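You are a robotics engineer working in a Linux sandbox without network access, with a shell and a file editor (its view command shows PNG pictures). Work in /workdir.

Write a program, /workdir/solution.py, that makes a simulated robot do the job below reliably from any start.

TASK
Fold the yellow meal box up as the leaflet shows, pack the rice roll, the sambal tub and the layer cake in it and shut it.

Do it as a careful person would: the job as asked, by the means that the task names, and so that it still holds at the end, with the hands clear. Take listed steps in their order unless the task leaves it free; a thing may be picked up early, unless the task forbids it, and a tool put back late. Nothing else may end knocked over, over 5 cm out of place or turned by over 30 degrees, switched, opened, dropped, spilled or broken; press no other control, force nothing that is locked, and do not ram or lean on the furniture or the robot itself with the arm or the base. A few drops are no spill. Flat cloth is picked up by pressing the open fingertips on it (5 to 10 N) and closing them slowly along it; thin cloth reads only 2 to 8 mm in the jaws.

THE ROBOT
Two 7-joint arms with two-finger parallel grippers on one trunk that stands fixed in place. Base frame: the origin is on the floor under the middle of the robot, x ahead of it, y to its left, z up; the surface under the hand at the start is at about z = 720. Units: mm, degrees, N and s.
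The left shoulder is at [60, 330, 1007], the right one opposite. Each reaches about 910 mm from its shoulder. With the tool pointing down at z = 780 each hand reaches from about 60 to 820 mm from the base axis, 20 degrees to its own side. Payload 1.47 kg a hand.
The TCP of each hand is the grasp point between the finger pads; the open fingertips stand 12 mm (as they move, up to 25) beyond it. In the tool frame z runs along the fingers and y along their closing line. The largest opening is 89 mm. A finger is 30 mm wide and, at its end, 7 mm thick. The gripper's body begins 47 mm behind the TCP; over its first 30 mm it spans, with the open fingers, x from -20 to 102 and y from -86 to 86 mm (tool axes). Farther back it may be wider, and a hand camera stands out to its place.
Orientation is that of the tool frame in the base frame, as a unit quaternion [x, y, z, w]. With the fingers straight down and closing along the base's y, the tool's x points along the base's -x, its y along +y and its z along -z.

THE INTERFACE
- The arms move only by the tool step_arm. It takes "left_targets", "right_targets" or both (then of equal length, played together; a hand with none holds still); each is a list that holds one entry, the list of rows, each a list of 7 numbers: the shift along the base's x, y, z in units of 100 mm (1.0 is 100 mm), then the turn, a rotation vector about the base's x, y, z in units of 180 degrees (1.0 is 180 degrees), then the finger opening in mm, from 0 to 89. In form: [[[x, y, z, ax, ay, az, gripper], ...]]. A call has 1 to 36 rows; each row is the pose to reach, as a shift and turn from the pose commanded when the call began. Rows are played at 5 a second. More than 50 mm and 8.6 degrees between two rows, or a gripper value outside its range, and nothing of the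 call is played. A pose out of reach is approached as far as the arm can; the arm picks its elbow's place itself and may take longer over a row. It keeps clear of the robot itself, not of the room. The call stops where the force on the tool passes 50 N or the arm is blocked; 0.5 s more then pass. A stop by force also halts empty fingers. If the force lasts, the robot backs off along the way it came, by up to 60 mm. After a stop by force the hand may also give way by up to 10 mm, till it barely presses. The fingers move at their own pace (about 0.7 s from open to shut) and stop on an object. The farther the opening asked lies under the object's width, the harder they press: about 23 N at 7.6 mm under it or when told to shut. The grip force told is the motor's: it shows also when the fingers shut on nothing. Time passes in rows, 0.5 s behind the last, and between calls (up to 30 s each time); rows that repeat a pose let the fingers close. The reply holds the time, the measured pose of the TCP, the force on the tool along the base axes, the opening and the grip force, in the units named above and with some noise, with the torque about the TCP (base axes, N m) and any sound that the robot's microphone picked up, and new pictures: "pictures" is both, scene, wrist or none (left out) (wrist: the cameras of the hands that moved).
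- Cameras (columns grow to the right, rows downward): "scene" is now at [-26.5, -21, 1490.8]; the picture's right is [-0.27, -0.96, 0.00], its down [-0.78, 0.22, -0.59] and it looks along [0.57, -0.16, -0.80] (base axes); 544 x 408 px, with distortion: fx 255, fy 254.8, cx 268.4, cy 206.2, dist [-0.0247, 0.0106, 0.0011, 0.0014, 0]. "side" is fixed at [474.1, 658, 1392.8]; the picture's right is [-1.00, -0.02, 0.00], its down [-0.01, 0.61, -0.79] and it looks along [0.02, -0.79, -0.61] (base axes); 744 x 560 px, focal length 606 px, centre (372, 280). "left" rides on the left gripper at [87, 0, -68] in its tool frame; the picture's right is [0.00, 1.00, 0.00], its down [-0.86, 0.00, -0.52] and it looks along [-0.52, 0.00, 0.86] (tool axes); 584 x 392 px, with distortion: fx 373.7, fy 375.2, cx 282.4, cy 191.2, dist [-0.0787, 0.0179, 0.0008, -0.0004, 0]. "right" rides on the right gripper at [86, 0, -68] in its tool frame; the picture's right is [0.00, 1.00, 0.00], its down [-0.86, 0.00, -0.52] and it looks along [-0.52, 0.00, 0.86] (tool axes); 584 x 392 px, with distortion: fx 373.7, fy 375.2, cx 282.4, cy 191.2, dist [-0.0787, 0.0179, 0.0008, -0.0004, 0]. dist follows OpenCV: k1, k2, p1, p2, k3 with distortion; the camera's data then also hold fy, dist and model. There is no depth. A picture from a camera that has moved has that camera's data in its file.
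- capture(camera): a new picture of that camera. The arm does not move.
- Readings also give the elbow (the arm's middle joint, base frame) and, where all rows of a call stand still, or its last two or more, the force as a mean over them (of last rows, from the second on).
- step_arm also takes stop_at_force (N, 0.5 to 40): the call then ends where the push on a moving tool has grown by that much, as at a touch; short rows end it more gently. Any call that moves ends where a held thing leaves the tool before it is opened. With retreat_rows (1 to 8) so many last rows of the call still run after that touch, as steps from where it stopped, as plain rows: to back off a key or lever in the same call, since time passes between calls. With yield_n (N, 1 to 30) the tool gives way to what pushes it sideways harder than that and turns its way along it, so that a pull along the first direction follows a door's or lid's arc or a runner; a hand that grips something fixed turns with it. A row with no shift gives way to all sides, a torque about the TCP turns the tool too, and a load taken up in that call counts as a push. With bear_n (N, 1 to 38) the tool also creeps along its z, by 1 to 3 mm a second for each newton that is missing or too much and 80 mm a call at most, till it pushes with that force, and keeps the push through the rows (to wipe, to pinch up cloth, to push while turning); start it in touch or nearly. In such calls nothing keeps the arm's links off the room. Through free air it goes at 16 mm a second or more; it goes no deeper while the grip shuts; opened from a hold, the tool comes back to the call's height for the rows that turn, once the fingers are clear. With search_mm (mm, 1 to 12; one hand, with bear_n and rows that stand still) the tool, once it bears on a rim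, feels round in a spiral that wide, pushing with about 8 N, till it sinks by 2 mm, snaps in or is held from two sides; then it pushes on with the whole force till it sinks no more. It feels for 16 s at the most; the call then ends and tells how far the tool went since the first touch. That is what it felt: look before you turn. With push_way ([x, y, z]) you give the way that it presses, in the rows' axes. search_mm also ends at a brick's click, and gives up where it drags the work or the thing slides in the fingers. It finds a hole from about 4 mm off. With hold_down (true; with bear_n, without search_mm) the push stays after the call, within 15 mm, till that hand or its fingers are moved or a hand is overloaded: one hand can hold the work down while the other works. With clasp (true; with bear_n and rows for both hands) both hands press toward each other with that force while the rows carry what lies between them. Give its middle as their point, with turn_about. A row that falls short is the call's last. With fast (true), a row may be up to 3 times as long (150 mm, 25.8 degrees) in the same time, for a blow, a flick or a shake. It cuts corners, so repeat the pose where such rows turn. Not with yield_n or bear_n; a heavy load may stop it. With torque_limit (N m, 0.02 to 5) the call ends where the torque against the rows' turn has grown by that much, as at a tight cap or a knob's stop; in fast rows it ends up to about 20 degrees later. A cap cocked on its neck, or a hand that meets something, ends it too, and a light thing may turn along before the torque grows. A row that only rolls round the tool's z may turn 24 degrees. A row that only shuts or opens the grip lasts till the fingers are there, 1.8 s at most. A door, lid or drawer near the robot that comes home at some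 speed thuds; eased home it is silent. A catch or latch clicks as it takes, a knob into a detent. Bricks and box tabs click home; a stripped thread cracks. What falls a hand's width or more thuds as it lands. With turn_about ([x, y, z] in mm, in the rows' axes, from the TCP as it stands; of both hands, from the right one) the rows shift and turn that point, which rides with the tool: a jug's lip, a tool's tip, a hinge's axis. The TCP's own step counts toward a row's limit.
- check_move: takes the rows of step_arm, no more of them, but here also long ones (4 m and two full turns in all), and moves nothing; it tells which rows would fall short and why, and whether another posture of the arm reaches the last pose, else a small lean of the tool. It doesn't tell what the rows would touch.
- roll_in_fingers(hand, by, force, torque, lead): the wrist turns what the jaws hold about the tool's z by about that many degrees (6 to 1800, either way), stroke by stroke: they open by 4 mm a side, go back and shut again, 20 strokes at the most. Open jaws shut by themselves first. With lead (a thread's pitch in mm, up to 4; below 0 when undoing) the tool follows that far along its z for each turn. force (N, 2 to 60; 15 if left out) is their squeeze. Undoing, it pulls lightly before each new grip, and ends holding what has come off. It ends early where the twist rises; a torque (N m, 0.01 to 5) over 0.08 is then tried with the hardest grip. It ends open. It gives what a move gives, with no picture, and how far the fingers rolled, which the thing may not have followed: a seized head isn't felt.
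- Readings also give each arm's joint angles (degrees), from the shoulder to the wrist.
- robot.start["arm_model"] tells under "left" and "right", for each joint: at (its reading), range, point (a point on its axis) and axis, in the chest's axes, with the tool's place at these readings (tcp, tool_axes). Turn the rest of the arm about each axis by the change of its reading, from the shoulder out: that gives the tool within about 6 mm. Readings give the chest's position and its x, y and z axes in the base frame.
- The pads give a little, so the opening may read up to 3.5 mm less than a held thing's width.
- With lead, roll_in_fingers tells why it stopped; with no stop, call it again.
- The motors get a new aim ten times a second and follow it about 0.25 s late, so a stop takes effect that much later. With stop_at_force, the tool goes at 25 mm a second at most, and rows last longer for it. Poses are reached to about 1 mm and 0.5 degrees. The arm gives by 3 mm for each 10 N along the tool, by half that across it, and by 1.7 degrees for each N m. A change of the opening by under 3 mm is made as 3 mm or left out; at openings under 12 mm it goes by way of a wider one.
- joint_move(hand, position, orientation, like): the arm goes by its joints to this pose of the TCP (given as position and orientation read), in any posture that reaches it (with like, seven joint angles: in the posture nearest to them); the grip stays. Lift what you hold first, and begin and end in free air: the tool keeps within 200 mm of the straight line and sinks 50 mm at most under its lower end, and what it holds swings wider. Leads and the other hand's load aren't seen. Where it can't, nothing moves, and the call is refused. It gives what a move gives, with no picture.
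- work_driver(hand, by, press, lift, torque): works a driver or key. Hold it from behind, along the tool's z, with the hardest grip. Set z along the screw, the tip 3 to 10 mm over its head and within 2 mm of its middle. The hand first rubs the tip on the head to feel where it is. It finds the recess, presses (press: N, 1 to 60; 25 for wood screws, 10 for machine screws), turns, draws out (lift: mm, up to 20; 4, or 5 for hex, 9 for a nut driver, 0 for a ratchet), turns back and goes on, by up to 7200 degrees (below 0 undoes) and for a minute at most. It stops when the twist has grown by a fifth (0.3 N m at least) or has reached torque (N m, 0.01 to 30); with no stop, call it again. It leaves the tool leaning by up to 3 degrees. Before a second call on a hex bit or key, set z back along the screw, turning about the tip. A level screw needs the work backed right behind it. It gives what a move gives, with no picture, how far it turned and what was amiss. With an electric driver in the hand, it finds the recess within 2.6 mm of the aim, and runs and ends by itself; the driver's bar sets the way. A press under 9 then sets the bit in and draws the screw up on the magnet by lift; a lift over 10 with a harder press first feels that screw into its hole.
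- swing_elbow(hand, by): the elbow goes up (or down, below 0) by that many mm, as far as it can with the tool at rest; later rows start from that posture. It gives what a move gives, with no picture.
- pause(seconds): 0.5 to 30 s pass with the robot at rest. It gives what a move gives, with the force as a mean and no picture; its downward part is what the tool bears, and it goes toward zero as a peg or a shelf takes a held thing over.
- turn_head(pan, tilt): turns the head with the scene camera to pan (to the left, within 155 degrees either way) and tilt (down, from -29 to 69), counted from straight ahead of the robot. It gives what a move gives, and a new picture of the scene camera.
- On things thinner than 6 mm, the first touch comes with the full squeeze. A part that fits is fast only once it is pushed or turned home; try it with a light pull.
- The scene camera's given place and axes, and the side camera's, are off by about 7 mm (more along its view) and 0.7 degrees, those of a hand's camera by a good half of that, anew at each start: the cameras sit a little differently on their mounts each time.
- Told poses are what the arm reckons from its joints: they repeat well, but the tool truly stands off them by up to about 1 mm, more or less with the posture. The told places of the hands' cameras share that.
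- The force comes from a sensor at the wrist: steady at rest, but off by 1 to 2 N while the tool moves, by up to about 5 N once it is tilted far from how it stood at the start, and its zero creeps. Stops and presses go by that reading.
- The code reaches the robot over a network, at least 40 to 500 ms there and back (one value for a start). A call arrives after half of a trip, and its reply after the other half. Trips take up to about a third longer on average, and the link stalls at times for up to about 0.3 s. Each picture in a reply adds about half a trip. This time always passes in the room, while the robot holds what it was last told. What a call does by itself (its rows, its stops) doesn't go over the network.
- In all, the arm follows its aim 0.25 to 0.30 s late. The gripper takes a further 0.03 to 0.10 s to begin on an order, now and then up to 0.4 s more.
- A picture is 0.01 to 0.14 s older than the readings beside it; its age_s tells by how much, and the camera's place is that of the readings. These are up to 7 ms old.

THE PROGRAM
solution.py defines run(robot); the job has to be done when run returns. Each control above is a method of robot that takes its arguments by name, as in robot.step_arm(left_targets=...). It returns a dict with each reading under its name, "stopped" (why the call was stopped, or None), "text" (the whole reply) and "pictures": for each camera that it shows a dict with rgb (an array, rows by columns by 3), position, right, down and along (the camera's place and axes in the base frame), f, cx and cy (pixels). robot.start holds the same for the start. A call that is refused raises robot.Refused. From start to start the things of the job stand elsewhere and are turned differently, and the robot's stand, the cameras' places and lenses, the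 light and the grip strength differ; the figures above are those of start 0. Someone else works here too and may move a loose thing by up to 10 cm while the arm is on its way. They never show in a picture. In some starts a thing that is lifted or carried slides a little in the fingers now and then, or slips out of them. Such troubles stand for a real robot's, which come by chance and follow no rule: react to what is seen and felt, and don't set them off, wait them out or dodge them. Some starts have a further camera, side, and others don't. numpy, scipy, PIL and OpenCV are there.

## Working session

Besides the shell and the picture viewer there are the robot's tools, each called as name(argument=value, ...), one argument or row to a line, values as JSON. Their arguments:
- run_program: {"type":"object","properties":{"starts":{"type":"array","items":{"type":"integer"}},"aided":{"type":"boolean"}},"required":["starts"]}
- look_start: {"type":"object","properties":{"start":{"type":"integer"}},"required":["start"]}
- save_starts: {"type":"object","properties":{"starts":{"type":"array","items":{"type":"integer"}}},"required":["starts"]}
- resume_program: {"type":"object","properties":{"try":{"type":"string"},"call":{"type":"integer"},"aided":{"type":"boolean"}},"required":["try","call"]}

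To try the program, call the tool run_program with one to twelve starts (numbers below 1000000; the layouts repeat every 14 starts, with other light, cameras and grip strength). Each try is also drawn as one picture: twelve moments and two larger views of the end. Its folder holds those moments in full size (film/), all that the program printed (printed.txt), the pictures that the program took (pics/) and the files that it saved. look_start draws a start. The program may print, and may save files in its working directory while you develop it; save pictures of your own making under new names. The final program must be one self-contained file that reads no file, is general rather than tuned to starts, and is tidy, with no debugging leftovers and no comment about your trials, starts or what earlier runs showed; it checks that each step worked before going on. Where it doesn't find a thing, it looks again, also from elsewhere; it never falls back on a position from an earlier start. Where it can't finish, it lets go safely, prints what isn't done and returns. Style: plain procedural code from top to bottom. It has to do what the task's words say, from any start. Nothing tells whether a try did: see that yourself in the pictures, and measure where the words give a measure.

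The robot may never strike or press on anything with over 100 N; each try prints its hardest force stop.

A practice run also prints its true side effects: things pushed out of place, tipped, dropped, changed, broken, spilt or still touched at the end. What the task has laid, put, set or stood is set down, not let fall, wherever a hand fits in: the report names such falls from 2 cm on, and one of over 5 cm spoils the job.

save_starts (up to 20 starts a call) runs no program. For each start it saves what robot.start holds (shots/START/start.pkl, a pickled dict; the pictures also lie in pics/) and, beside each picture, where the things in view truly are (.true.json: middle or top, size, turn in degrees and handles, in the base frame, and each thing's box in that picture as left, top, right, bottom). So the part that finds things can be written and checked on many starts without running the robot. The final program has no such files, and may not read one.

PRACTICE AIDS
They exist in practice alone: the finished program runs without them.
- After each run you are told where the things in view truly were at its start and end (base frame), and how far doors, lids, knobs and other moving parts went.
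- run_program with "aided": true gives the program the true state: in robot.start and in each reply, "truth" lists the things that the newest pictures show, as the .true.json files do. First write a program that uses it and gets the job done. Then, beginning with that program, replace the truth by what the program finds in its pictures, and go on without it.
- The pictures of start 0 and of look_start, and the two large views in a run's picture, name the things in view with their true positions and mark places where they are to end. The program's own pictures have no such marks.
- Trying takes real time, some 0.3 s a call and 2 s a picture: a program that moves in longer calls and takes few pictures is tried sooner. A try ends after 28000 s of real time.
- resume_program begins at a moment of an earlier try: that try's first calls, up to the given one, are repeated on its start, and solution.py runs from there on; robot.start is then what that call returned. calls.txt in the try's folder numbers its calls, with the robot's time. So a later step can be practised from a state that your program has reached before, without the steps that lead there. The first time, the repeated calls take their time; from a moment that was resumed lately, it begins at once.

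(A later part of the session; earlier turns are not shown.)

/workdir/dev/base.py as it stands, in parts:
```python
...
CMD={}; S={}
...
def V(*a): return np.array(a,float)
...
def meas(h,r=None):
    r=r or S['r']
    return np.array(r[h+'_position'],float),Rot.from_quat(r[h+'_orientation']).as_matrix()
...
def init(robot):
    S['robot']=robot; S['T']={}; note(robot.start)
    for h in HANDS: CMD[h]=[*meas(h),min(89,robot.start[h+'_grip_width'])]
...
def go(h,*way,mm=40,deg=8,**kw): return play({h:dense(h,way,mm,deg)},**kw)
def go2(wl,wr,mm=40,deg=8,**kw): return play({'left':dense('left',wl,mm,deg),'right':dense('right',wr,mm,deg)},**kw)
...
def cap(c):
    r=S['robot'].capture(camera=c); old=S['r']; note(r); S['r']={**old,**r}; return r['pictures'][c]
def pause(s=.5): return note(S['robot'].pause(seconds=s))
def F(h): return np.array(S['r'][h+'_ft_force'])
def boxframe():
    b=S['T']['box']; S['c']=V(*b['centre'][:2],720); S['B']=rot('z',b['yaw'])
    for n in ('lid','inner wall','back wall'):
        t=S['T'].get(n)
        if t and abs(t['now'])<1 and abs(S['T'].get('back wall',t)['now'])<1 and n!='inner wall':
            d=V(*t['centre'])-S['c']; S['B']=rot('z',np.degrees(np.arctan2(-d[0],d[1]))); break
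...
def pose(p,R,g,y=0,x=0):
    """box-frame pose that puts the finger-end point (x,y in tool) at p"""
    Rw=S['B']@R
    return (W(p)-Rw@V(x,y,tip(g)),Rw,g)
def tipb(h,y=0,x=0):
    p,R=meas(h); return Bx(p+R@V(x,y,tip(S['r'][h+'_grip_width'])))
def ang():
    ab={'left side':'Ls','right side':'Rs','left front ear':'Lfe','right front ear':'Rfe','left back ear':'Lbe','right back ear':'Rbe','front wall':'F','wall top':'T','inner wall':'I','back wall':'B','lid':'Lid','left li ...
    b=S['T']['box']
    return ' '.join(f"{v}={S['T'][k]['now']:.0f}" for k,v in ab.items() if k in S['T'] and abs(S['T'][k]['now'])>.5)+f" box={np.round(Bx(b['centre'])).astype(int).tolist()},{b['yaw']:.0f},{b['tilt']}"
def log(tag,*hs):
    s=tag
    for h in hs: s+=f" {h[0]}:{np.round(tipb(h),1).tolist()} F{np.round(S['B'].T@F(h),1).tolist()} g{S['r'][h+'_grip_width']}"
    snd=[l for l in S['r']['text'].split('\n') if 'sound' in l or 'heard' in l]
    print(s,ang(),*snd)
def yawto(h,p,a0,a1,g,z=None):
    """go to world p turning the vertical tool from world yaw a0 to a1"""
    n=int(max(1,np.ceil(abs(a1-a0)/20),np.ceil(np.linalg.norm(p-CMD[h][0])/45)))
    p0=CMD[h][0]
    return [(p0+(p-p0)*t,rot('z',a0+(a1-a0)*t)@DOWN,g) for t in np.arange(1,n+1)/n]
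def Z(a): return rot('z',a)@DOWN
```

run_program(
  starts=[3],
  aided=true,
)

```text
start 3: the program ran to its end; ended at 49 s after 33 calls; force stops 0; side effects: meal box is still touched; picture: runs/015_start3/film.png
truly, at the start (base frame, mm): yellow meal box middle [544.0, -16.0, 721.0], turned 5.0 degrees; rice roll middle [539.0, -304.0, 738.0], turned 25.0 degrees; yellow meal box inside top [544.0, -14.0, 723.0], turned 5.0 degrees; sambal tub middle [571.0, -372.0, 738.0], turned 25.0 degrees; layer cake middle [603.0, -440.0, 738.0], turned 25.0 degrees; yellow meal box left side middle [424.0, -26.0, 721.0], turned to -0.0 degrees (shut 90.0, open 0.0); yellow meal box back wall middle [535.0, 89.0, 721.0], turned to -0.0 degrees (shut 90.0, open 0.0); yellow meal box front wall middle [553.0, -122.0, 721.0], turned to -0.0 degrees (shut 90.0, open 0.0); yellow meal box left back ear middle [416.0, 76.0, 721.0], turned to 0.0 degrees (shut 90.0, open 0.0); yellow meal box left front ear middle [433.0, -129.0, 721.0], turned to -0.0 degrees (shut 90.0, open 0.0); yellow meal box wall top middle [556.0, -154.0, 721.0], turned to -0.0 degrees (shut 90.0, open 0.0); yellow meal box right side middle [665.0, -6.0, 721.0], turned to -0.0 degrees (shut 90.0, open 0.0); yellow meal box inner wall middle [559.0, -186.0, 721.0], turned to -0.0 degrees (shut 90.0, open 0.0); yellow meal box right back ear middle [656.0, 96.0, 721.0], turned to 0.0 degrees (shut 90.0, open 0.0); yellow meal box right front ear middle [673.0, -108.0, 721.0], turned to -0.0 degrees (shut 90.0, open 0.0); yellow meal box lid middle [527.0, 189.0, 721.0], turned to 0.0 degrees (shut 90.0, open 0.0)
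truly, at the end (base frame, mm): yellow meal box middle [547.0, -15.0, 721.0], turned 4.0 degrees; rice roll middle [539.0, -304.0, 738.0], turned 25.0 degrees; yellow meal box inside top [547.0, -13.0, 723.0], turned 4.0 degrees; sambal tub middle [571.0, -372.0, 738.0], turned 25.0 degrees; layer cake middle [603.0, -440.0, 738.0], turned 25.0 degrees; yellow meal box left side middle [426.0, -22.0, 722.0], turned to 0.3 degrees (shut 90.0, open 0.0); yellow meal box right front ear middle [674.0, -109.0, 722.0], turned to 0.0 degrees (shut 90.0, open 0.0); yellow meal box right side middle [667.0, -7.0, 722.0], turned to 0.0 degrees (shut 90.0, open 0.0); yellow meal box front wall middle [554.0, -120.0, 722.0], turned to 0.0 degrees (shut 90.0, open 0.0); yellow meal box left back ear middle [420.0, 80.0, 722.0], turned to 0.0 degrees (shut 90.0, open 0.0); yellow meal box wall top middle [556.0, -152.0, 722.0], turned to -0.0 degrees (shut 90.0, open 0.0); yellow meal box inner wall middle [558.0, -184.0, 722.0], turned to -0.0 degrees (shut 90.0, open 0.0); yellow meal box left front ear middle [433.0, -125.0, 722.0], turned to 0.0 degrees (shut 90.0, open 0.0); yellow meal box right back ear middle [660.0, 96.0, 722.0], turned to 0.0 degrees (shut 90.0, open 0.0); yellow meal box back wall middle [540.0, 91.0, 722.0], turned to 0.0 degrees (shut 90.0, open 0.0); yellow meal box left lid wing middle [424.0, 188.0, 722.0], turned to 0.0 degrees (shut 90.0, open 0.0)
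truly, parts that move: yellow meal box left side turns from 90 (shut) to 0 (open) degrees: -0 at the start, -0 to 6 on the way, 0.3 at the end; yellow meal box back wall turns from 90 (shut) to 0 (open) degrees: -0 at the start, -0 to -0 on the way, 0 at the end; yellow meal box front wall turns from 90 (shut) to 0 (open) degrees: -0 at the start, -0 to -0 on the way, 0 at the end; yellow meal box left back ear turns from 90 (shut) to 0 (open) degrees: 0 at the start, 0 to 0 on the way, 0 at the end; yellow meal box left front ear turns from 90 (shut) to 0 (open) degrees: -0 at the start, -0 to -0 on the way, 0 at the end; yellow meal box wall top turns from 90 (shut) to 0 (open) degrees: -0 at the start, -0 to -0 on the way, -0 at the end; yellow meal box right side turns from 90 (shut) to 0 (open) degrees: -0 at the start, -0 to -0 on the way, 0 at the end; yellow meal box inner wall turns from 90 (shut) to 0 (open) degrees: -0 at the start, -0 to -0 on the way, -0 at the end
hold r:[70.2, -54.6, 4.2] F[-1.0, -0.5, 24.7] g0.0  box=[1, 0, 1],5,0
narrow
edge [-149.1, 44.8, -0.1] [-5.8 -0.2  2.6] 0.0
1 [-148.8, 45.1, -0.1] [-5.  -0.2  0.9] 0.0
2 [-148.3, 46.2, 0.5] [-4.3  0.1  0. ] 0.5
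3 [-148.2, 46.2, 1.3] [-3.3  0.1 -0.4] 1.3
4 [-147.9, 46.5, 2.2] [-2.8  0.9 -0.4] 2.3
5 [-148.2, 46.4, 3.1] [-2.7  1.1 -0.4] 3.2
6 [-148.1, 46.5, 3.8] [-2.9 -0.3 -0.6] 3.9
8 [-147.9, 46.0, 5.9] [-2.8  0.  -0.9] 5.0
off [-158.1, 44.9, 8.3] [0.2 0.1 0. ] 0.8
narrow ramp3
edge [-147.9, 44.8, 1.0] [-5.4  1.2  6.4] 0.7
1 [-147.9, 44.8, 1.0] [-5.7  0.8  5.1] 0.7
2 [-147.9, 44.8, 1.1] [-5.  -0.2  2.8] 0.7
3 [-147.6, 45.2, 1.2] [-4.3 -0.5  0.4] 0.7
4 [-147.3, 45.7, 2.2] [-3.2 -0.  -0.3] 1.6
5 [-147.4, 45.8, 3.7] [-2.5  0.2 -0.4] 3.0
6 [-146.9, 45.6, 4.7] [-2.4  0.2 -0.9] 4.0
8 [-147.0, 45.8, 6.8] [-2.2 -0.1 -1. ] 5.2
off [-157.7, 45.6, 8.5] [0.2 0.2 0.3] 0.5
narrow diag
edge [-150.8, 45.0, 0.0] [-9.4  1.   3.5] 0.0
1 [-150.7, 45.1, 0.0] [-9.1  1.9  2.1] 0.0
2 [-150.5, 45.7, 0.1] [-8.   1.5  0.6] 0.1
3 [-150.1, 46.1, 1.4] [-6.7  0.7  0.1] 1.4
4 [-150.0, 46.3, 1.4] [-6.6  1.5  0. ] 1.4
5 [-150.0, 46.4, 2.5] [-6.3  1.2 -0.2] 2.4
6 [-149.9, 46.4, 4.0] [-6.   1.1 -0.6] 4.0
8 [-149.5, 46.6, 6.1] [-6.   0.9 -0.8] 6.0
off [-157.5, 44.7, 8.2] [ 0.5 -0.6  0.3] 0.3
```

```bash
cd /workdir && cat > dev/e2.py <<'E'
def run(robot):
    init(robot); boxframe(); by=S['T']['box']['yaw']
    go2(yawto('left',V(350,250,900),0,by,0),yawto('right',V(560,-200,900),0,180+by,0))
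    go('right',pose((70,-55,60),Z(180),0),pose((70,-55,4),Z(180),0))
    go('right',pose((62,-59,-17),Z(180),0),mm=3); log('hold','right')
    R=Z(0)
    def lg(t): print(t,tipb('left',0,-15).round(1).tolist(),(S['B'].T@F('left')).round(1),ang())
    def P(x,z): return pose((x,45,z),R,0,x=-15)
    go('left',P(-158,80),P(-158,5)); 
    go('left',P(-156,0),P(-156,0),P(-150,0),P(-147,0),P(-140,2),mm=3); lg('edge')
    hx=-91.5
    def arc(a,r,d=0): return P(hx-r*np.cos(np.radians(a))+d,r*np.sin(np.radians(a))+d*.3)
    for a,d in ((3,10),(6,10),(9,10),(12,9),(16,7),(20,5),(25,3),(30,2)):
        go('left',arc(a,58.5,d)); lg(a)
    assert S['T']['left side']['now']>10
    go('left',*[arc(a,58.5,1) for a in (40,50,60)]); lg(60)
    go('left',*[arc(a,r,0) for a,r in ((70,56),(80,50),(90,46))]); lg(90)
    def arc2(a,r=46): 
        a=np.radians(a); return P(hx-r*np.cos(a)-1.5*np.sin(a),1.5+r*np.sin(a)-1.5*np.cos(a))
    for A in (90,105,120,135,150,165):
        go('left',*[arc2(a) for a in np.linspace(90,A,6)]); pause(); lg(A)
        go('left',*[arc2(a) for a in np.linspace(A,90,6)],P(-130,30),P(-150,30)); pause(); lg('   free')
        go('left',P(-130,30),P(-110,35),arc2(90),mm=10)
    go('left',P(-150,46)); pause(20); lg('   free 20s')
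    cap('side')
E
cat dev/base.py dev/e2.py > solution.py
```

```text
(no output)
```

run_program(
  starts=[3],
  aided=true,
)

```text
start 3: the program crashed; ended at 27 s after 13 calls; force stops 0; side effects: meal box is still touched; picture: runs/016_start3/film.png
truly, at the start (base frame, mm): yellow meal box middle [544.0, -16.0, 721.0], turned 5.0 degrees; rice roll middle [539.0, -304.0, 738.0], turned 25.0 degrees; yellow meal box inside top [544.0, -14.0, 723.0], turned 5.0 degrees; sambal tub middle [571.0, -372.0, 738.0], turned 25.0 degrees; layer cake middle [603.0, -440.0, 738.0], turned 25.0 degrees; yellow meal box left side middle [424.0, -26.0, 721.0], turned to -0.0 degrees (shut 90.0, open 0.0); yellow meal box back wall middle [535.0, 89.0, 721.0], turned to -0.0 degrees (shut 90.0, open 0.0); yellow meal box front wall middle [553.0, -122.0, 721.0], turned to -0.0 degrees (shut 90.0, open 0.0); yellow meal box left back ear middle [416.0, 76.0, 721.0], turned to 0.0 degrees (shut 90.0, open 0.0); yellow meal box left front ear middle [433.0, -129.0, 721.0], turned to -0.0 degrees (shut 90.0, open 0.0); yellow meal box wall top middle [556.0, -154.0, 721.0], turned to -0.0 degrees (shut 90.0, open 0.0); yellow meal box right side middle [665.0, -6.0, 721.0], turned to -0.0 degrees (shut 90.0, open 0.0); yellow meal box inner wall middle [559.0, -186.0, 721.0], turned to -0.0 degrees (shut 90.0, open 0.0); yellow meal box right back ear middle [656.0, 96.0, 721.0], turned to 0.0 degrees (shut 90.0, open 0.0); yellow meal box right front ear middle [673.0, -108.0, 721.0], turned to -0.0 degrees (shut 90.0, open 0.0); yellow meal box lid middle [527.0, 189.0, 721.0], turned to 0.0 degrees (shut 90.0, open 0.0)
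truly, at the end (base frame, mm): yellow meal box middle [546.0, -15.0, 721.0], turned 4.0 degrees; rice roll middle [539.0, -304.0, 738.0], turned 25.0 degrees; yellow meal box inside top [546.0, -14.0, 723.0], turned 4.0 degrees; sambal tub middle [571.0, -372.0, 738.0], turned 25.0 degrees; layer cake middle [603.0, -440.0, 738.0], turned 25.0 degrees; yellow meal box right front ear middle [674.0, -109.0, 722.0], turned to 0.0 degrees (shut 90.0, open 0.0); yellow meal box left side middle [426.0, -24.0, 722.0], turned to 0.0 degrees (shut 90.0, open 0.0); yellow meal box right side middle [667.0, -7.0, 722.0], turned to 0.0 degrees (shut 90.0, open 0.0); yellow meal box left back ear middle [419.0, 79.0, 722.0], turned to 0.0 degrees (shut 90.0, open 0.0); yellow meal box front wall middle [554.0, -121.0, 722.0], turned to 0.0 degrees (shut 90.0, open 0.0); yellow meal box wall top middle [556.0, -153.0, 722.0], turned to -0.0 degrees (shut 90.0, open 0.0); yellow meal box inner wall middle [558.0, -185.0, 722.0], turned to -0.0 degrees (shut 90.0, open 0.0); yellow meal box left front ear middle [433.0, -126.0, 722.0], turned to 0.0 degrees (shut 90.0, open 0.0); yellow meal box right back ear middle [659.0, 95.0, 722.0], turned to 0.0 degrees (shut 90.0, open 0.0); yellow meal box back wall middle [539.0, 90.0, 721.0], turned to 0.0 degrees (shut 90.0, open 0.0); yellow meal box left lid wing middle [423.0, 186.0, 722.0], turned to 0.0 degrees (shut 90.0, open 0.0)
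truly, parts that move: yellow meal box left side turns from 90 (shut) to 0 (open) degrees: -0 at the start, -0 to 10.3 on the way, 0 at the end; yellow meal box back wall turns from 90 (shut) to 0 (open) degrees: -0 at the start, -0 to -0 on the way, 0 at the end; yellow meal box front wall turns from 90 (shut) to 0 (open) degrees: -0 at the start, -0 to -0 on the way, 0 at the end; yellow meal box left back ear turns from 90 (shut) to 0 (open) degrees: 0 at the start, 0 to 0 on the way, 0 at the end; yellow meal box left front ear turns from 90 (shut) to 0 (open) degrees: -0 at the start, -0 to -0 on the way, 0 at the end; yellow meal box wall top turns from 90 (shut) to 0 (open) degrees: -0 at the start, -0 to -0 on the way, -0 at the end; yellow meal box right side turns from 90 (shut) to 0 (open) degrees: -0 at the start, -0 to -0 on the way, 0 at the end; yellow meal box inner wall turns from 90 (shut) to 0 (open) degrees: -0 at the start, -0 to -0 on the way, -0 at the end
hold r:[70.1, -54.9, 4.2] F[-1.1, -0.1, 28.7] g0.0  box=[0, 0, 1],5,0
edge [-148.2, 46.4, 0.0] [-11.7   3.1   2.7]  box=[1, 0, 1],5,0
3 [-146.9, 47.9, 2.6] [-9.6  3.2 -0.2] Ls=3 box=[2, 0, 1],4,0
6 [-146.6, 47.9, 5.4] [-8.7  2.5 -1. ] Ls=5 box=[2, 1, 1],4,0
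9 [-146.3, 48.1, 8.1] [-8.7  3.6 -0.9] Ls=8 box=[2, 1, 1],4,0
12 [-145.8, 48.1, 10.3] [-8.7  3.3 -0.8] Ls=10 box=[2, 1, 1],4,0
16 [-140.3, 45.0, 18.3] [ 0.3 -0.3  0.5]  box=[2, 1, 1],4,0
20 [-140.7, 45.3, 22.2] [ 0.1 -0.3  0.4]  box=[2, 1, 1],4,0
25 [-141.1, 45.5, 25.5] [ 0.2 -0.1  0.4]  box=[2, 1, 1],4,0
30 [-139.8, 44.8, 29.8] [ 0.1 -0.2 -0.1]  box=[2, 1, 1],4,0
Traceback (most recent call last):
  File "solution.py", line 98, in run
    assert S['T']['left side']['now']>10
           ^^^^^^^^^^^^^^^^^^^^^^^^^^^^^
AssertionError
```

```bash
cd /workdir && python3 - <<'E'
s=open('dev/e2.py').read()
s=s.replace("((3,10),(6,10),(9,10),(12,9),(16,7),(20,5),(25,3),(30,2))","((3,13),(8,14),(13,14),(18,13),(24,10),(30,7),(36,4))").replace("+d*.3)","+d*.15)").replace("(40,50,60)","(43,50,60)")
open('dev/e2.py','w').write(s)
E
cat dev/base.py dev/e2.py > solution.py
```

```text
(no output)
```

run_program(
  starts=[3],
  aided=true,
)

```text
start 3: the program crashed; ended at 24 s after 12 calls; force stops 0; side effects: meal box is still touched; picture: runs/017_start3/film.png
truly, at the start (base frame, mm): yellow meal box middle [544.0, -16.0, 721.0], turned 5.0 degrees; rice roll middle [539.0, -304.0, 738.0], turned 25.0 degrees; yellow meal box inside top [544.0, -14.0, 723.0], turned 5.0 degrees; sambal tub middle [571.0, -372.0, 738.0], turned 25.0 degrees; layer cake middle [603.0, -440.0, 738.0], turned 25.0 degrees; yellow meal box left side middle [424.0, -26.0, 721.0], turned to -0.0 degrees (shut 90.0, open 0.0); yellow meal box back wall middle [535.0, 89.0, 721.0], turned to -0.0 degrees (shut 90.0, open 0.0); yellow meal box front wall middle [553.0, -122.0, 721.0], turned to -0.0 degrees (shut 90.0, open 0.0); yellow meal box left back ear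 middle [416.0, 76.0, 721.0], turned to 0.0 degrees (shut 90.0, open 0.0); yellow meal box left front ear middle [433.0, -129.0, 721.0], turned to -0.0 degrees (shut 90.0, open 0.0); yellow meal box wall top middle [556.0, -154.0, 721.0], turned to -0.0 degrees (shut 90.0, open 0.0); yellow meal box right side middle [665.0, -6.0, 721.0], turned to -0.0 degrees (shut 90.0, open 0.0); yellow meal box inner wall middle [559.0, -186.0, 721.0], turned to -0.0 degrees (shut 90.0, open 0.0); yellow meal box right back ear middle [656.0, 96.0, 721.0], turned to 0.0 degrees (shut 90.0, open 0.0); yellow meal box right front ear middle [673.0, -108.0, 721.0], turned to -0.0 degrees (shut 90.0, open 0.0); yellow meal box lid middle [527.0, 189.0, 721.0], turned to 0.0 degrees (shut 90.0, open 0.0)
truly, at the end (base frame, mm): yellow meal box middle [548.0, -15.0, 721.0], turned 3.0 degrees; rice roll middle [539.0, -304.0, 738.0], turned 25.0 degrees; yellow meal box inside top [548.0, -13.0, 723.0], turned 3.0 degrees; sambal tub middle [571.0, -372.0, 738.0], turned 25.0 degrees; layer cake middle [603.0, -440.0, 738.0], turned 25.0 degrees; yellow meal box right front ear middle [674.0, -111.0, 722.0], turned to 0.0 degrees (shut 90.0, open 0.0); yellow meal box left side middle [427.0, -22.0, 722.0], turned to 0.1 degrees (shut 90.0, open 0.0); yellow meal box right side middle [668.0, -8.0, 722.0], turned to 0.0 degrees (shut 90.0, open 0.0); yellow meal box front wall middle [554.0, -121.0, 722.0], turned to 0.0 degrees (shut 90.0, open 0.0); yellow meal box left back ear middle [422.0, 81.0, 722.0], turned to 0.0 degrees (shut 90.0, open 0.0); yellow meal box wall top middle [556.0, -153.0, 722.0], turned to -0.0 degrees (shut 90.0, open 0.0); yellow meal box inner wall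 middle [557.0, -185.0, 722.0], turned to -0.0 degrees (shut 90.0, open 0.0); yellow meal box left front ear middle [433.0, -124.0, 722.0], turned to 0.0 degrees (shut 90.0, open 0.0); yellow meal box right back ear middle [662.0, 94.0, 722.0], turned to 0.0 degrees (shut 90.0, open 0.0); yellow meal box back wall middle [542.0, 91.0, 722.0], turned to 0.0 degrees (shut 90.0, open 0.0); yellow meal box left lid wing middle [427.0, 188.0, 722.0], turned to 0.0 degrees (shut 90.0, open 0.0)
truly, parts that move: yellow meal box left side turns from 90 (shut) to 0 (open) degrees: -0 at the start, -0 to 14.2 on the way, 0.1 at the end; yellow meal box back wall turns from 90 (shut) to 0 (open) degrees: -0 at the start, -0 to -0 on the way, 0 at the end; yellow meal box front wall turns from 90 (shut) to 0 (open) degrees: -0 at the start, -0 to -0 on the way, 0 at the end; yellow meal box left back ear turns from 90 (shut) to 0 (open) degrees: 0 at the start, 0 to 0 on the way, 0 at the end; yellow meal box left front ear turns from 90 (shut) to 0 (open) degrees: -0 at the start, -0 to -0 on the way, 0 at the end; yellow meal box wall top turns from 90 (shut) to 0 (open) degrees: -0 at the start, -0 to -0 on the way, -0 at the end; yellow meal box right side turns from 90 (shut) to 0 (open) degrees: -0 at the start, -0 to -0 on the way, 0 at the end; yellow meal box inner wall turns from 90 (shut) to 0 (open) degrees: -0 at the start, -0 to -0 on the way, -0 at the end
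hold r:[70.1, -54.7, 3.9] F[0.9, -0.1, 27.9] g0.0  box=[0, 0, 1],5,0
edge [-148.5, 45.9, 0.0] [-11.6   1.9   2.7]  box=[1, 0, 1],5,0
3 [-146.3, 48.2, 0.9] [-11.    3.6   0. ] Ls=1 box=[3, 1, 1],4,0
8 [-145.0, 48.8, 5.0] [-11.9   4.9  -0.3] Ls=5 box=[3, 1, 1],4,0
13 [-144.0, 49.2, 10.2] [-11.9   5.   -0.7] Ls=10 box=[4, 1, 1],3,0
18 [-142.8, 48.0, 15.4] [-10.3   4.3  -0.4] Ls=14 box=[4, 1, 1],3,0
24 [-135.1, 44.8, 25.7] [0.3 0.1 0.3]  box=[4, 1, 1],3,0
30 [-135.6, 45.2, 30.3] [ 0.2 -0.   0.2]  box=[4, 1, 1],3,0
36 [-135.0, 44.8, 35.3] [ 0.2 -0.1  0.2]  box=[4, 1, 1],3,0
Traceback (most recent call last):
  File "solution.py", line 98, in run
    assert S['T']['left side']['now']>10
           ^^^^^^^^^^^^^^^^^^^^^^^^^^^^^
AssertionError
```

```bash
cd /workdir
cat > dev/e5.py <<'E'
def run(robot):
    init(robot); S['c']=V(0,0,720); S['B']=np.eye(3); D=[]
    def rec(h):
        r=S['r']; p,R=meas(h)
        D.append(dict(h=h,q=r[h+'_joint angles'],cmd=CMD[h][0].tolist(),Rc=CMD[h][1].tolist(),p=p.tolist(),R=R.tolist(),f=r[h+'_ft_force'],t=r[h+'_torque']))
    def probe(h,x,y,R):
        go(h,pose((x,y,60),R,0)); go(h,pose((x,y,8),R,0)); pause(); rec(h)
        for d in ((0,0,-6),(-4,0,-12),(-9,0,-12),(-4,4,-12),(-4,-4,-12),(0,0,-12)):
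            go(h,*[pose((x+d[0],y+d[1],d[2]),R,0)]*3,mm=5); rec(h)
        go(h,pose((x,y,60),R,0))
    go2(yawto('left',V(450,250,900),0,90,0),yawto('right',V(400,-250,900),0,180,0))
    for x,y in ((380,270),(720,200),(730,-60)): probe('left',x,y,Z(90))
    go('left',pose((450,300,150),Z(90),0))
    for x,y in ((370,-220),(720,-200),(730,50)): probe('right',x,y,Z(180))
    json.dump(D,open('comp.json','w'))
E
cat dev/base.py dev/e5.py > solution.py
```

```text
(no output)
```

run_program(
  starts=[3],
)

```text
start 3: the program crashed; ended at 40 s after 22 calls; force stops 0; side effects: none; picture: runs/018_start3/film.png
truly, at the start (base frame, mm): yellow meal box middle [544.0, -16.0, 721.0], turned 5.0 degrees; rice roll middle [539.0, -304.0, 738.0], turned 25.0 degrees; yellow meal box inside top [544.0, -14.0, 723.0], turned 5.0 degrees; sambal tub middle [571.0, -372.0, 738.0], turned 25.0 degrees; layer cake middle [603.0, -440.0, 738.0], turned 25.0 degrees; yellow meal box left side middle [424.0, -26.0, 721.0], turned to -0.0 degrees (shut 90.0, open 0.0); yellow meal box back wall middle [535.0, 89.0, 721.0], turned to -0.0 degrees (shut 90.0, open 0.0); yellow meal box front wall middle [553.0, -122.0, 721.0], turned to -0.0 degrees (shut 90.0, open 0.0); yellow meal box left back ear middle [416.0, 76.0, 721.0], turned to 0.0 degrees (shut 90.0, open 0.0); yellow meal box left front ear middle [433.0, -129.0, 721.0], turned to -0.0 degrees (shut 90.0, open 0.0); yellow meal box wall top middle [556.0, -154.0, 721.0], turned to -0.0 degrees (shut 90.0, open 0.0); yellow meal box right side middle [665.0, -6.0, 721.0], turned to -0.0 degrees (shut 90.0, open 0.0); yellow meal box inner wall middle [559.0, -186.0, 721.0], turned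 to -0.0 degrees (shut 90.0, open 0.0); yellow meal box right back ear middle [656.0, 96.0, 721.0], turned to 0.0 degrees (shut 90.0, open 0.0); yellow meal box right front ear middle [673.0, -108.0, 721.0], turned to -0.0 degrees (shut 90.0, open 0.0); yellow meal box lid middle [527.0, 189.0, 721.0], turned to 0.0 degrees (shut 90.0, open 0.0)
truly, at the end (base frame, mm): yellow meal box middle [544.0, -16.0, 721.0], turned 5.0 degrees; rice roll middle [539.0, -304.0, 738.0], turned 25.0 degrees; yellow meal box inside top [544.0, -14.0, 723.0], turned 5.0 degrees; sambal tub middle [571.0, -372.0, 738.0], turned 25.0 degrees; layer cake middle [603.0, -440.0, 738.0], turned 25.0 degrees; yellow meal box right side middle [665.0, -6.0, 721.0], turned to -0.0 degrees (shut 90.0, open 0.0); yellow meal box right back ear middle [656.0, 96.0, 721.0], turned to 0.0 degrees (shut 90.0, open 0.0); yellow meal box right front ear middle [673.0, -108.0, 721.0], turned to -0.0 degrees (shut 90.0, open 0.0); yellow meal box right lid wing middle [635.0, 202.0, 721.0], turned to 0.0 degrees (shut 90.0, open 0.0); yellow meal box back wall middle [535.0, 89.0, 721.0], turned to -0.0 degrees (shut 90.0, open 0.0); yellow meal box left front ear middle [433.0, -129.0, 721.0], turned to -0.0 degrees (shut 90.0, open 0.0); yellow meal box inner wall middle [559.0, -186.0, 721.0], turned to -0.0 degrees (shut 90.0, open 0.0); yellow meal box front wall middle [553.0, -122.0, 721.0], turned to -0.0 degrees (shut 90.0, open 0.0); yellow meal box wall top middle [556.0, -154.0, 721.0], turned to -0.0 degrees (shut 90.0, open 0.0); yellow meal box lid middle [527.0, 189.0, 721.0], turned to 0.0 degrees (shut 90.0, open 0.0); meal box leaflet middle [874.0, -185.0, 853.0], turned -104.0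 degrees
truly, parts that move: yellow meal box left side turns from 90 (shut) to 0 (open) degrees: -0 at the start, -0 to -0 on the way, -0 at the end; yellow meal box back wall turns from 90 (shut) to 0 (open) degrees: -0 at the start, -0 to -0 on the way, -0 at the end; yellow meal box front wall turns from 90 (shut) to 0 (open) degrees: -0 at the start, -0 to -0 on the way, -0 at the end; yellow meal box left back ear turns from 90 (shut) to 0 (open) degrees: 0 at the start, 0 to 0 on the way, 0 at the end; yellow meal box left front ear turns from 90 (shut) to 0 (open) degrees: -0 at the start, -0 to -0 on the way, -0 at the end; yellow meal box wall top turns from 90 (shut) to 0 (open) degrees: -0 at the start, -0 to -0 on the way, -0 at the end; yellow meal box right side turns from 90 (shut) to 0 (open) degrees: -0 at the start, -0 to -0 on the way, -0 at the end; yellow meal box inner wall turns from 90 (shut) to 0 (open) degrees: -0 at the start, -0 to -0 on the way, -0 at the end
Traceback (most recent call last):
  File "solution.py", line 95, in run
    for x,y in ((380,270),(720,200),(730,-60)): probe('left',x,y,Z(90))
                                                ~~~~~^^^^^^^^^^^^^^^^^^
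  File "solution.py", line 90, in probe
    go(h,pose((x,y,60),R,0)); go(h,pose((x,y,8),R,0)); pause(); rec(h)
    ~~^^^^^^^^^^^^^^^^^^^^^^
  File "solution.py", line 47, in go
    def go(h,*way,mm=40,deg=8,**kw): return play({h:dense(h,way,mm,deg)},**kw)
                                            ~~~~^^^^^^^^^^^^^^^^^^^^^^^^^^^^^^
  File "solution.py", line 43, in play
    if short or (r['stopped'] and 'stop_at_force' not in kw): raise RuntimeError(('!!',r['stopped'],[l for l in r['text'].split('\n') if 'reach' in l]))
                                                              ^^^^^^^^^^^^^^^^^^^^^^^^^^^^^^^^^^^^^^^^^^^^^^^^^^^^^^^^^^^^^^^^^^^^^^^^^^^^^^^^^^^^^^^^^^
RuntimeError: ('!!', None, ['left hand out of reach, approached as far as the arm can: row 5 (row 5: the arm is stretched; short by 31.0 mm and 0.0 degrees)'])
```

```bash
cd /workdir && sed -i 's/(730,-60)/(400,-190)/; s/(730,50)/(380,120)/; s/(720,200)/(740,200)/' dev/e5.py && sed -i "s/(380,270),(740,200),(400,-190)/(370,280),(740,200),(365,-170)/; s/(370,-220),(720,-200),(380,120)/(370,-220),(700,-220),(352,60)/" dev/e5.py && cat dev/base.py dev/e5.py > solution.py
cat > dev/kin.py <<'E'
import numpy as np, pickle
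from scipy.spatial.transform import Rotation as Rot
def fk(M,q,chest=np.array([0,0,1007.])):
    R=np.eye(3);t=np.zeros(3);pts=[];ax=[]
    for a0,p,a,qi in zip(M['at'],M['point'],M['axis'],q):
        p=R@np.array(p)+t;a=R@np.array(a);a/=np.linalg.norm(a);pts.append(p);ax.append(a)
        Q=Rot.from_rotvec(a*np.radians(qi-a0)).as_matrix();R=Q@R;t=Q@(t-p)+p
    tcp=R@np.array(M['tcp'])+t;T=R@np.array(M['tool_axes']).T
    J=np.array([np.r_[np.cross(a,tcp-p),a] for p,a in zip(pts,ax)]).T
    return tcp+chest,T,J,np.array(pts)+chest
E
```

```text
(no output)
```

run_program(
  starts=[3],
  aided=true,
)

```text
start 3: the program crashed; ended at 42 s after 22 calls; force stops 0; side effects: none; picture: runs/019_start3/film.png
truly, at the start (base frame, mm): yellow meal box middle [544.0, -16.0, 721.0], turned 5.0 degrees; rice roll middle [539.0, -304.0, 738.0], turned 25.0 degrees; yellow meal box inside top [544.0, -14.0, 723.0], turned 5.0 degrees; sambal tub middle [571.0, -372.0, 738.0], turned 25.0 degrees; layer cake middle [603.0, -440.0, 738.0], turned 25.0 degrees; yellow meal box left side middle [424.0, -26.0, 721.0], turned to -0.0 degrees (shut 90.0, open 0.0); yellow meal box back wall middle [535.0, 89.0, 721.0], turned to -0.0 degrees (shut 90.0, open 0.0); yellow meal box front wall middle [553.0, -122.0, 721.0], turned to -0.0 degrees (shut 90.0, open 0.0); yellow meal box left back ear middle [416.0, 76.0, 721.0], turned to 0.0 degrees (shut 90.0, open 0.0); yellow meal box left front ear middle [433.0, -129.0, 721.0], turned to -0.0 degrees (shut 90.0, open 0.0); yellow meal box wall top middle [556.0, -154.0, 721.0], turned to -0.0 degrees (shut 90.0, open 0.0); yellow meal box right side middle [665.0, -6.0, 721.0], turned to -0.0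 degrees (shut 90.0, open 0.0); yellow meal box inner wall middle [559.0, -186.0, 721.0], turned to -0.0 degrees (shut 90.0, open 0.0); yellow meal box right back ear middle [656.0, 96.0, 721.0], turned to 0.0 degrees (shut 90.0, open 0.0); yellow meal box right front ear middle [673.0, -108.0, 721.0], turned to -0.0 degrees (shut 90.0, open 0.0); yellow meal box lid middle [527.0, 189.0, 721.0], turned to 0.0 degrees (shut 90.0, open 0.0)
truly, at the end (base frame, mm): yellow meal box middle [544.0, -16.0, 721.0], turned 5.0 degrees; rice roll middle [539.0, -304.0, 738.0], turned 25.0 degrees; yellow meal box inside top [544.0, -14.0, 723.0], turned 5.0 degrees; sambal tub middle [571.0, -372.0, 738.0], turned 25.0 degrees; layer cake middle [603.0, -440.0, 738.0], turned 25.0 degrees; yellow meal box left front ear middle [433.0, -129.0, 721.0], turned to -0.0 degrees (shut 90.0, open 0.0); yellow meal box left side middle [424.0, -26.0, 721.0], turned to -0.0 degrees (shut 90.0, open 0.0); yellow meal box front wall middle [553.0, -122.0, 721.0], turned to -0.0 degrees (shut 90.0, open 0.0); yellow meal box wall top middle [556.0, -154.0, 721.0], turned to -0.0 degrees (shut 90.0, open 0.0); yellow meal box inner wall middle [559.0, -186.0, 721.0], turned to -0.0 degrees (shut 90.0, open 0.0); yellow meal box left back ear middle [416.0, 76.0, 721.0], turned to 0.0 degrees (shut 90.0, open 0.0); serving tray middle [571.0, -372.0, 725.0], turned 25.0 degrees; yellow meal box back wall middle [535.0, 89.0, 721.0], turned to -0.0 degrees (shut 90.0, open 0.0); yellow meal box right front ear middle [673.0, -108.0, 721.0], turned to -0.0 degrees (shut 90.0, open 0.0); yellow meal box right side middle [665.0, -6.0, 721.0], turned to -0.0 degrees (shut 90.0, open 0.0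); yellow meal box left lid wing middle [418.0, 183.0, 721.0], turned to 0.0 degrees (shut 90.0, open 0.0)
truly, parts that move: yellow meal box left side turns from 90 (shut) to 0 (open) degrees: -0 at the start, -0 to -0 on the way, -0 at the end; yellow meal box back wall turns from 90 (shut) to 0 (open) degrees: -0 at the start, -0 to -0 on the way, -0 at the end; yellow meal box front wall turns from 90 (shut) to 0 (open) degrees: -0 at the start, -0 to -0 on the way, -0 at the end; yellow meal box left back ear turns from 90 (shut) to 0 (open) degrees: 0 at the start, 0 to 0 on the way, 0 at the end; yellow meal box left front ear turns from 90 (shut) to 0 (open) degrees: -0 at the start, -0 to -0 on the way, -0 at the end; yellow meal box wall top turns from 90 (shut) to 0 (open) degrees: -0 at the start, -0 to -0 on the way, -0 at the end; yellow meal box right side turns from 90 (shut) to 0 (open) degrees: -0 at the start, -0 to -0 on the way, -0 at the end; yellow meal box inner wall turns from 90 (shut) to 0 (open) degrees: -0 at the start, -0 to -0 on the way, -0 at the end
Traceback (most recent call last):
  File "solution.py", line 95, in run
    for x,y in ((370,280),(740,200),(365,-170)): probe('left',x,y,Z(90))
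                                                 ~~~~~^^^^^^^^^^^^^^^^^^
  File "solution.py", line 90, in probe
    go(h,pose((x,y,60),R,0)); go(h,pose((x,y,8),R,0)); pause(); rec(h)
    ~~^^^^^^^^^^^^^^^^^^^^^^
  File "solution.py", line 47, in go
    def go(h,*way,mm=40,deg=8,**kw): return play({h:dense(h,way,mm,deg)},**kw)
                                            ~~~~^^^^^^^^^^^^^^^^^^^^^^^^^^^^^^
  File "solution.py", line 43, in play
    if short or (r['stopped'] and 'stop_at_force' not in kw): raise RuntimeError(('!!',r['stopped'],[l for l in r['text'].split('\n') if 'reach' in l]))
                                                              ^^^^^^^^^^^^^^^^^^^^^^^^^^^^^^^^^^^^^^^^^^^^^^^^^^^^^^^^^^^^^^^^^^^^^^^^^^^^^^^^^^^^^^^^^^
RuntimeError: ('!!', None, ['left hand out of reach, approached as far as the arm can: row 14 (row 14: the arm would meet the other arm; short by 12.0 mm and 0.0 degrees)'])
```

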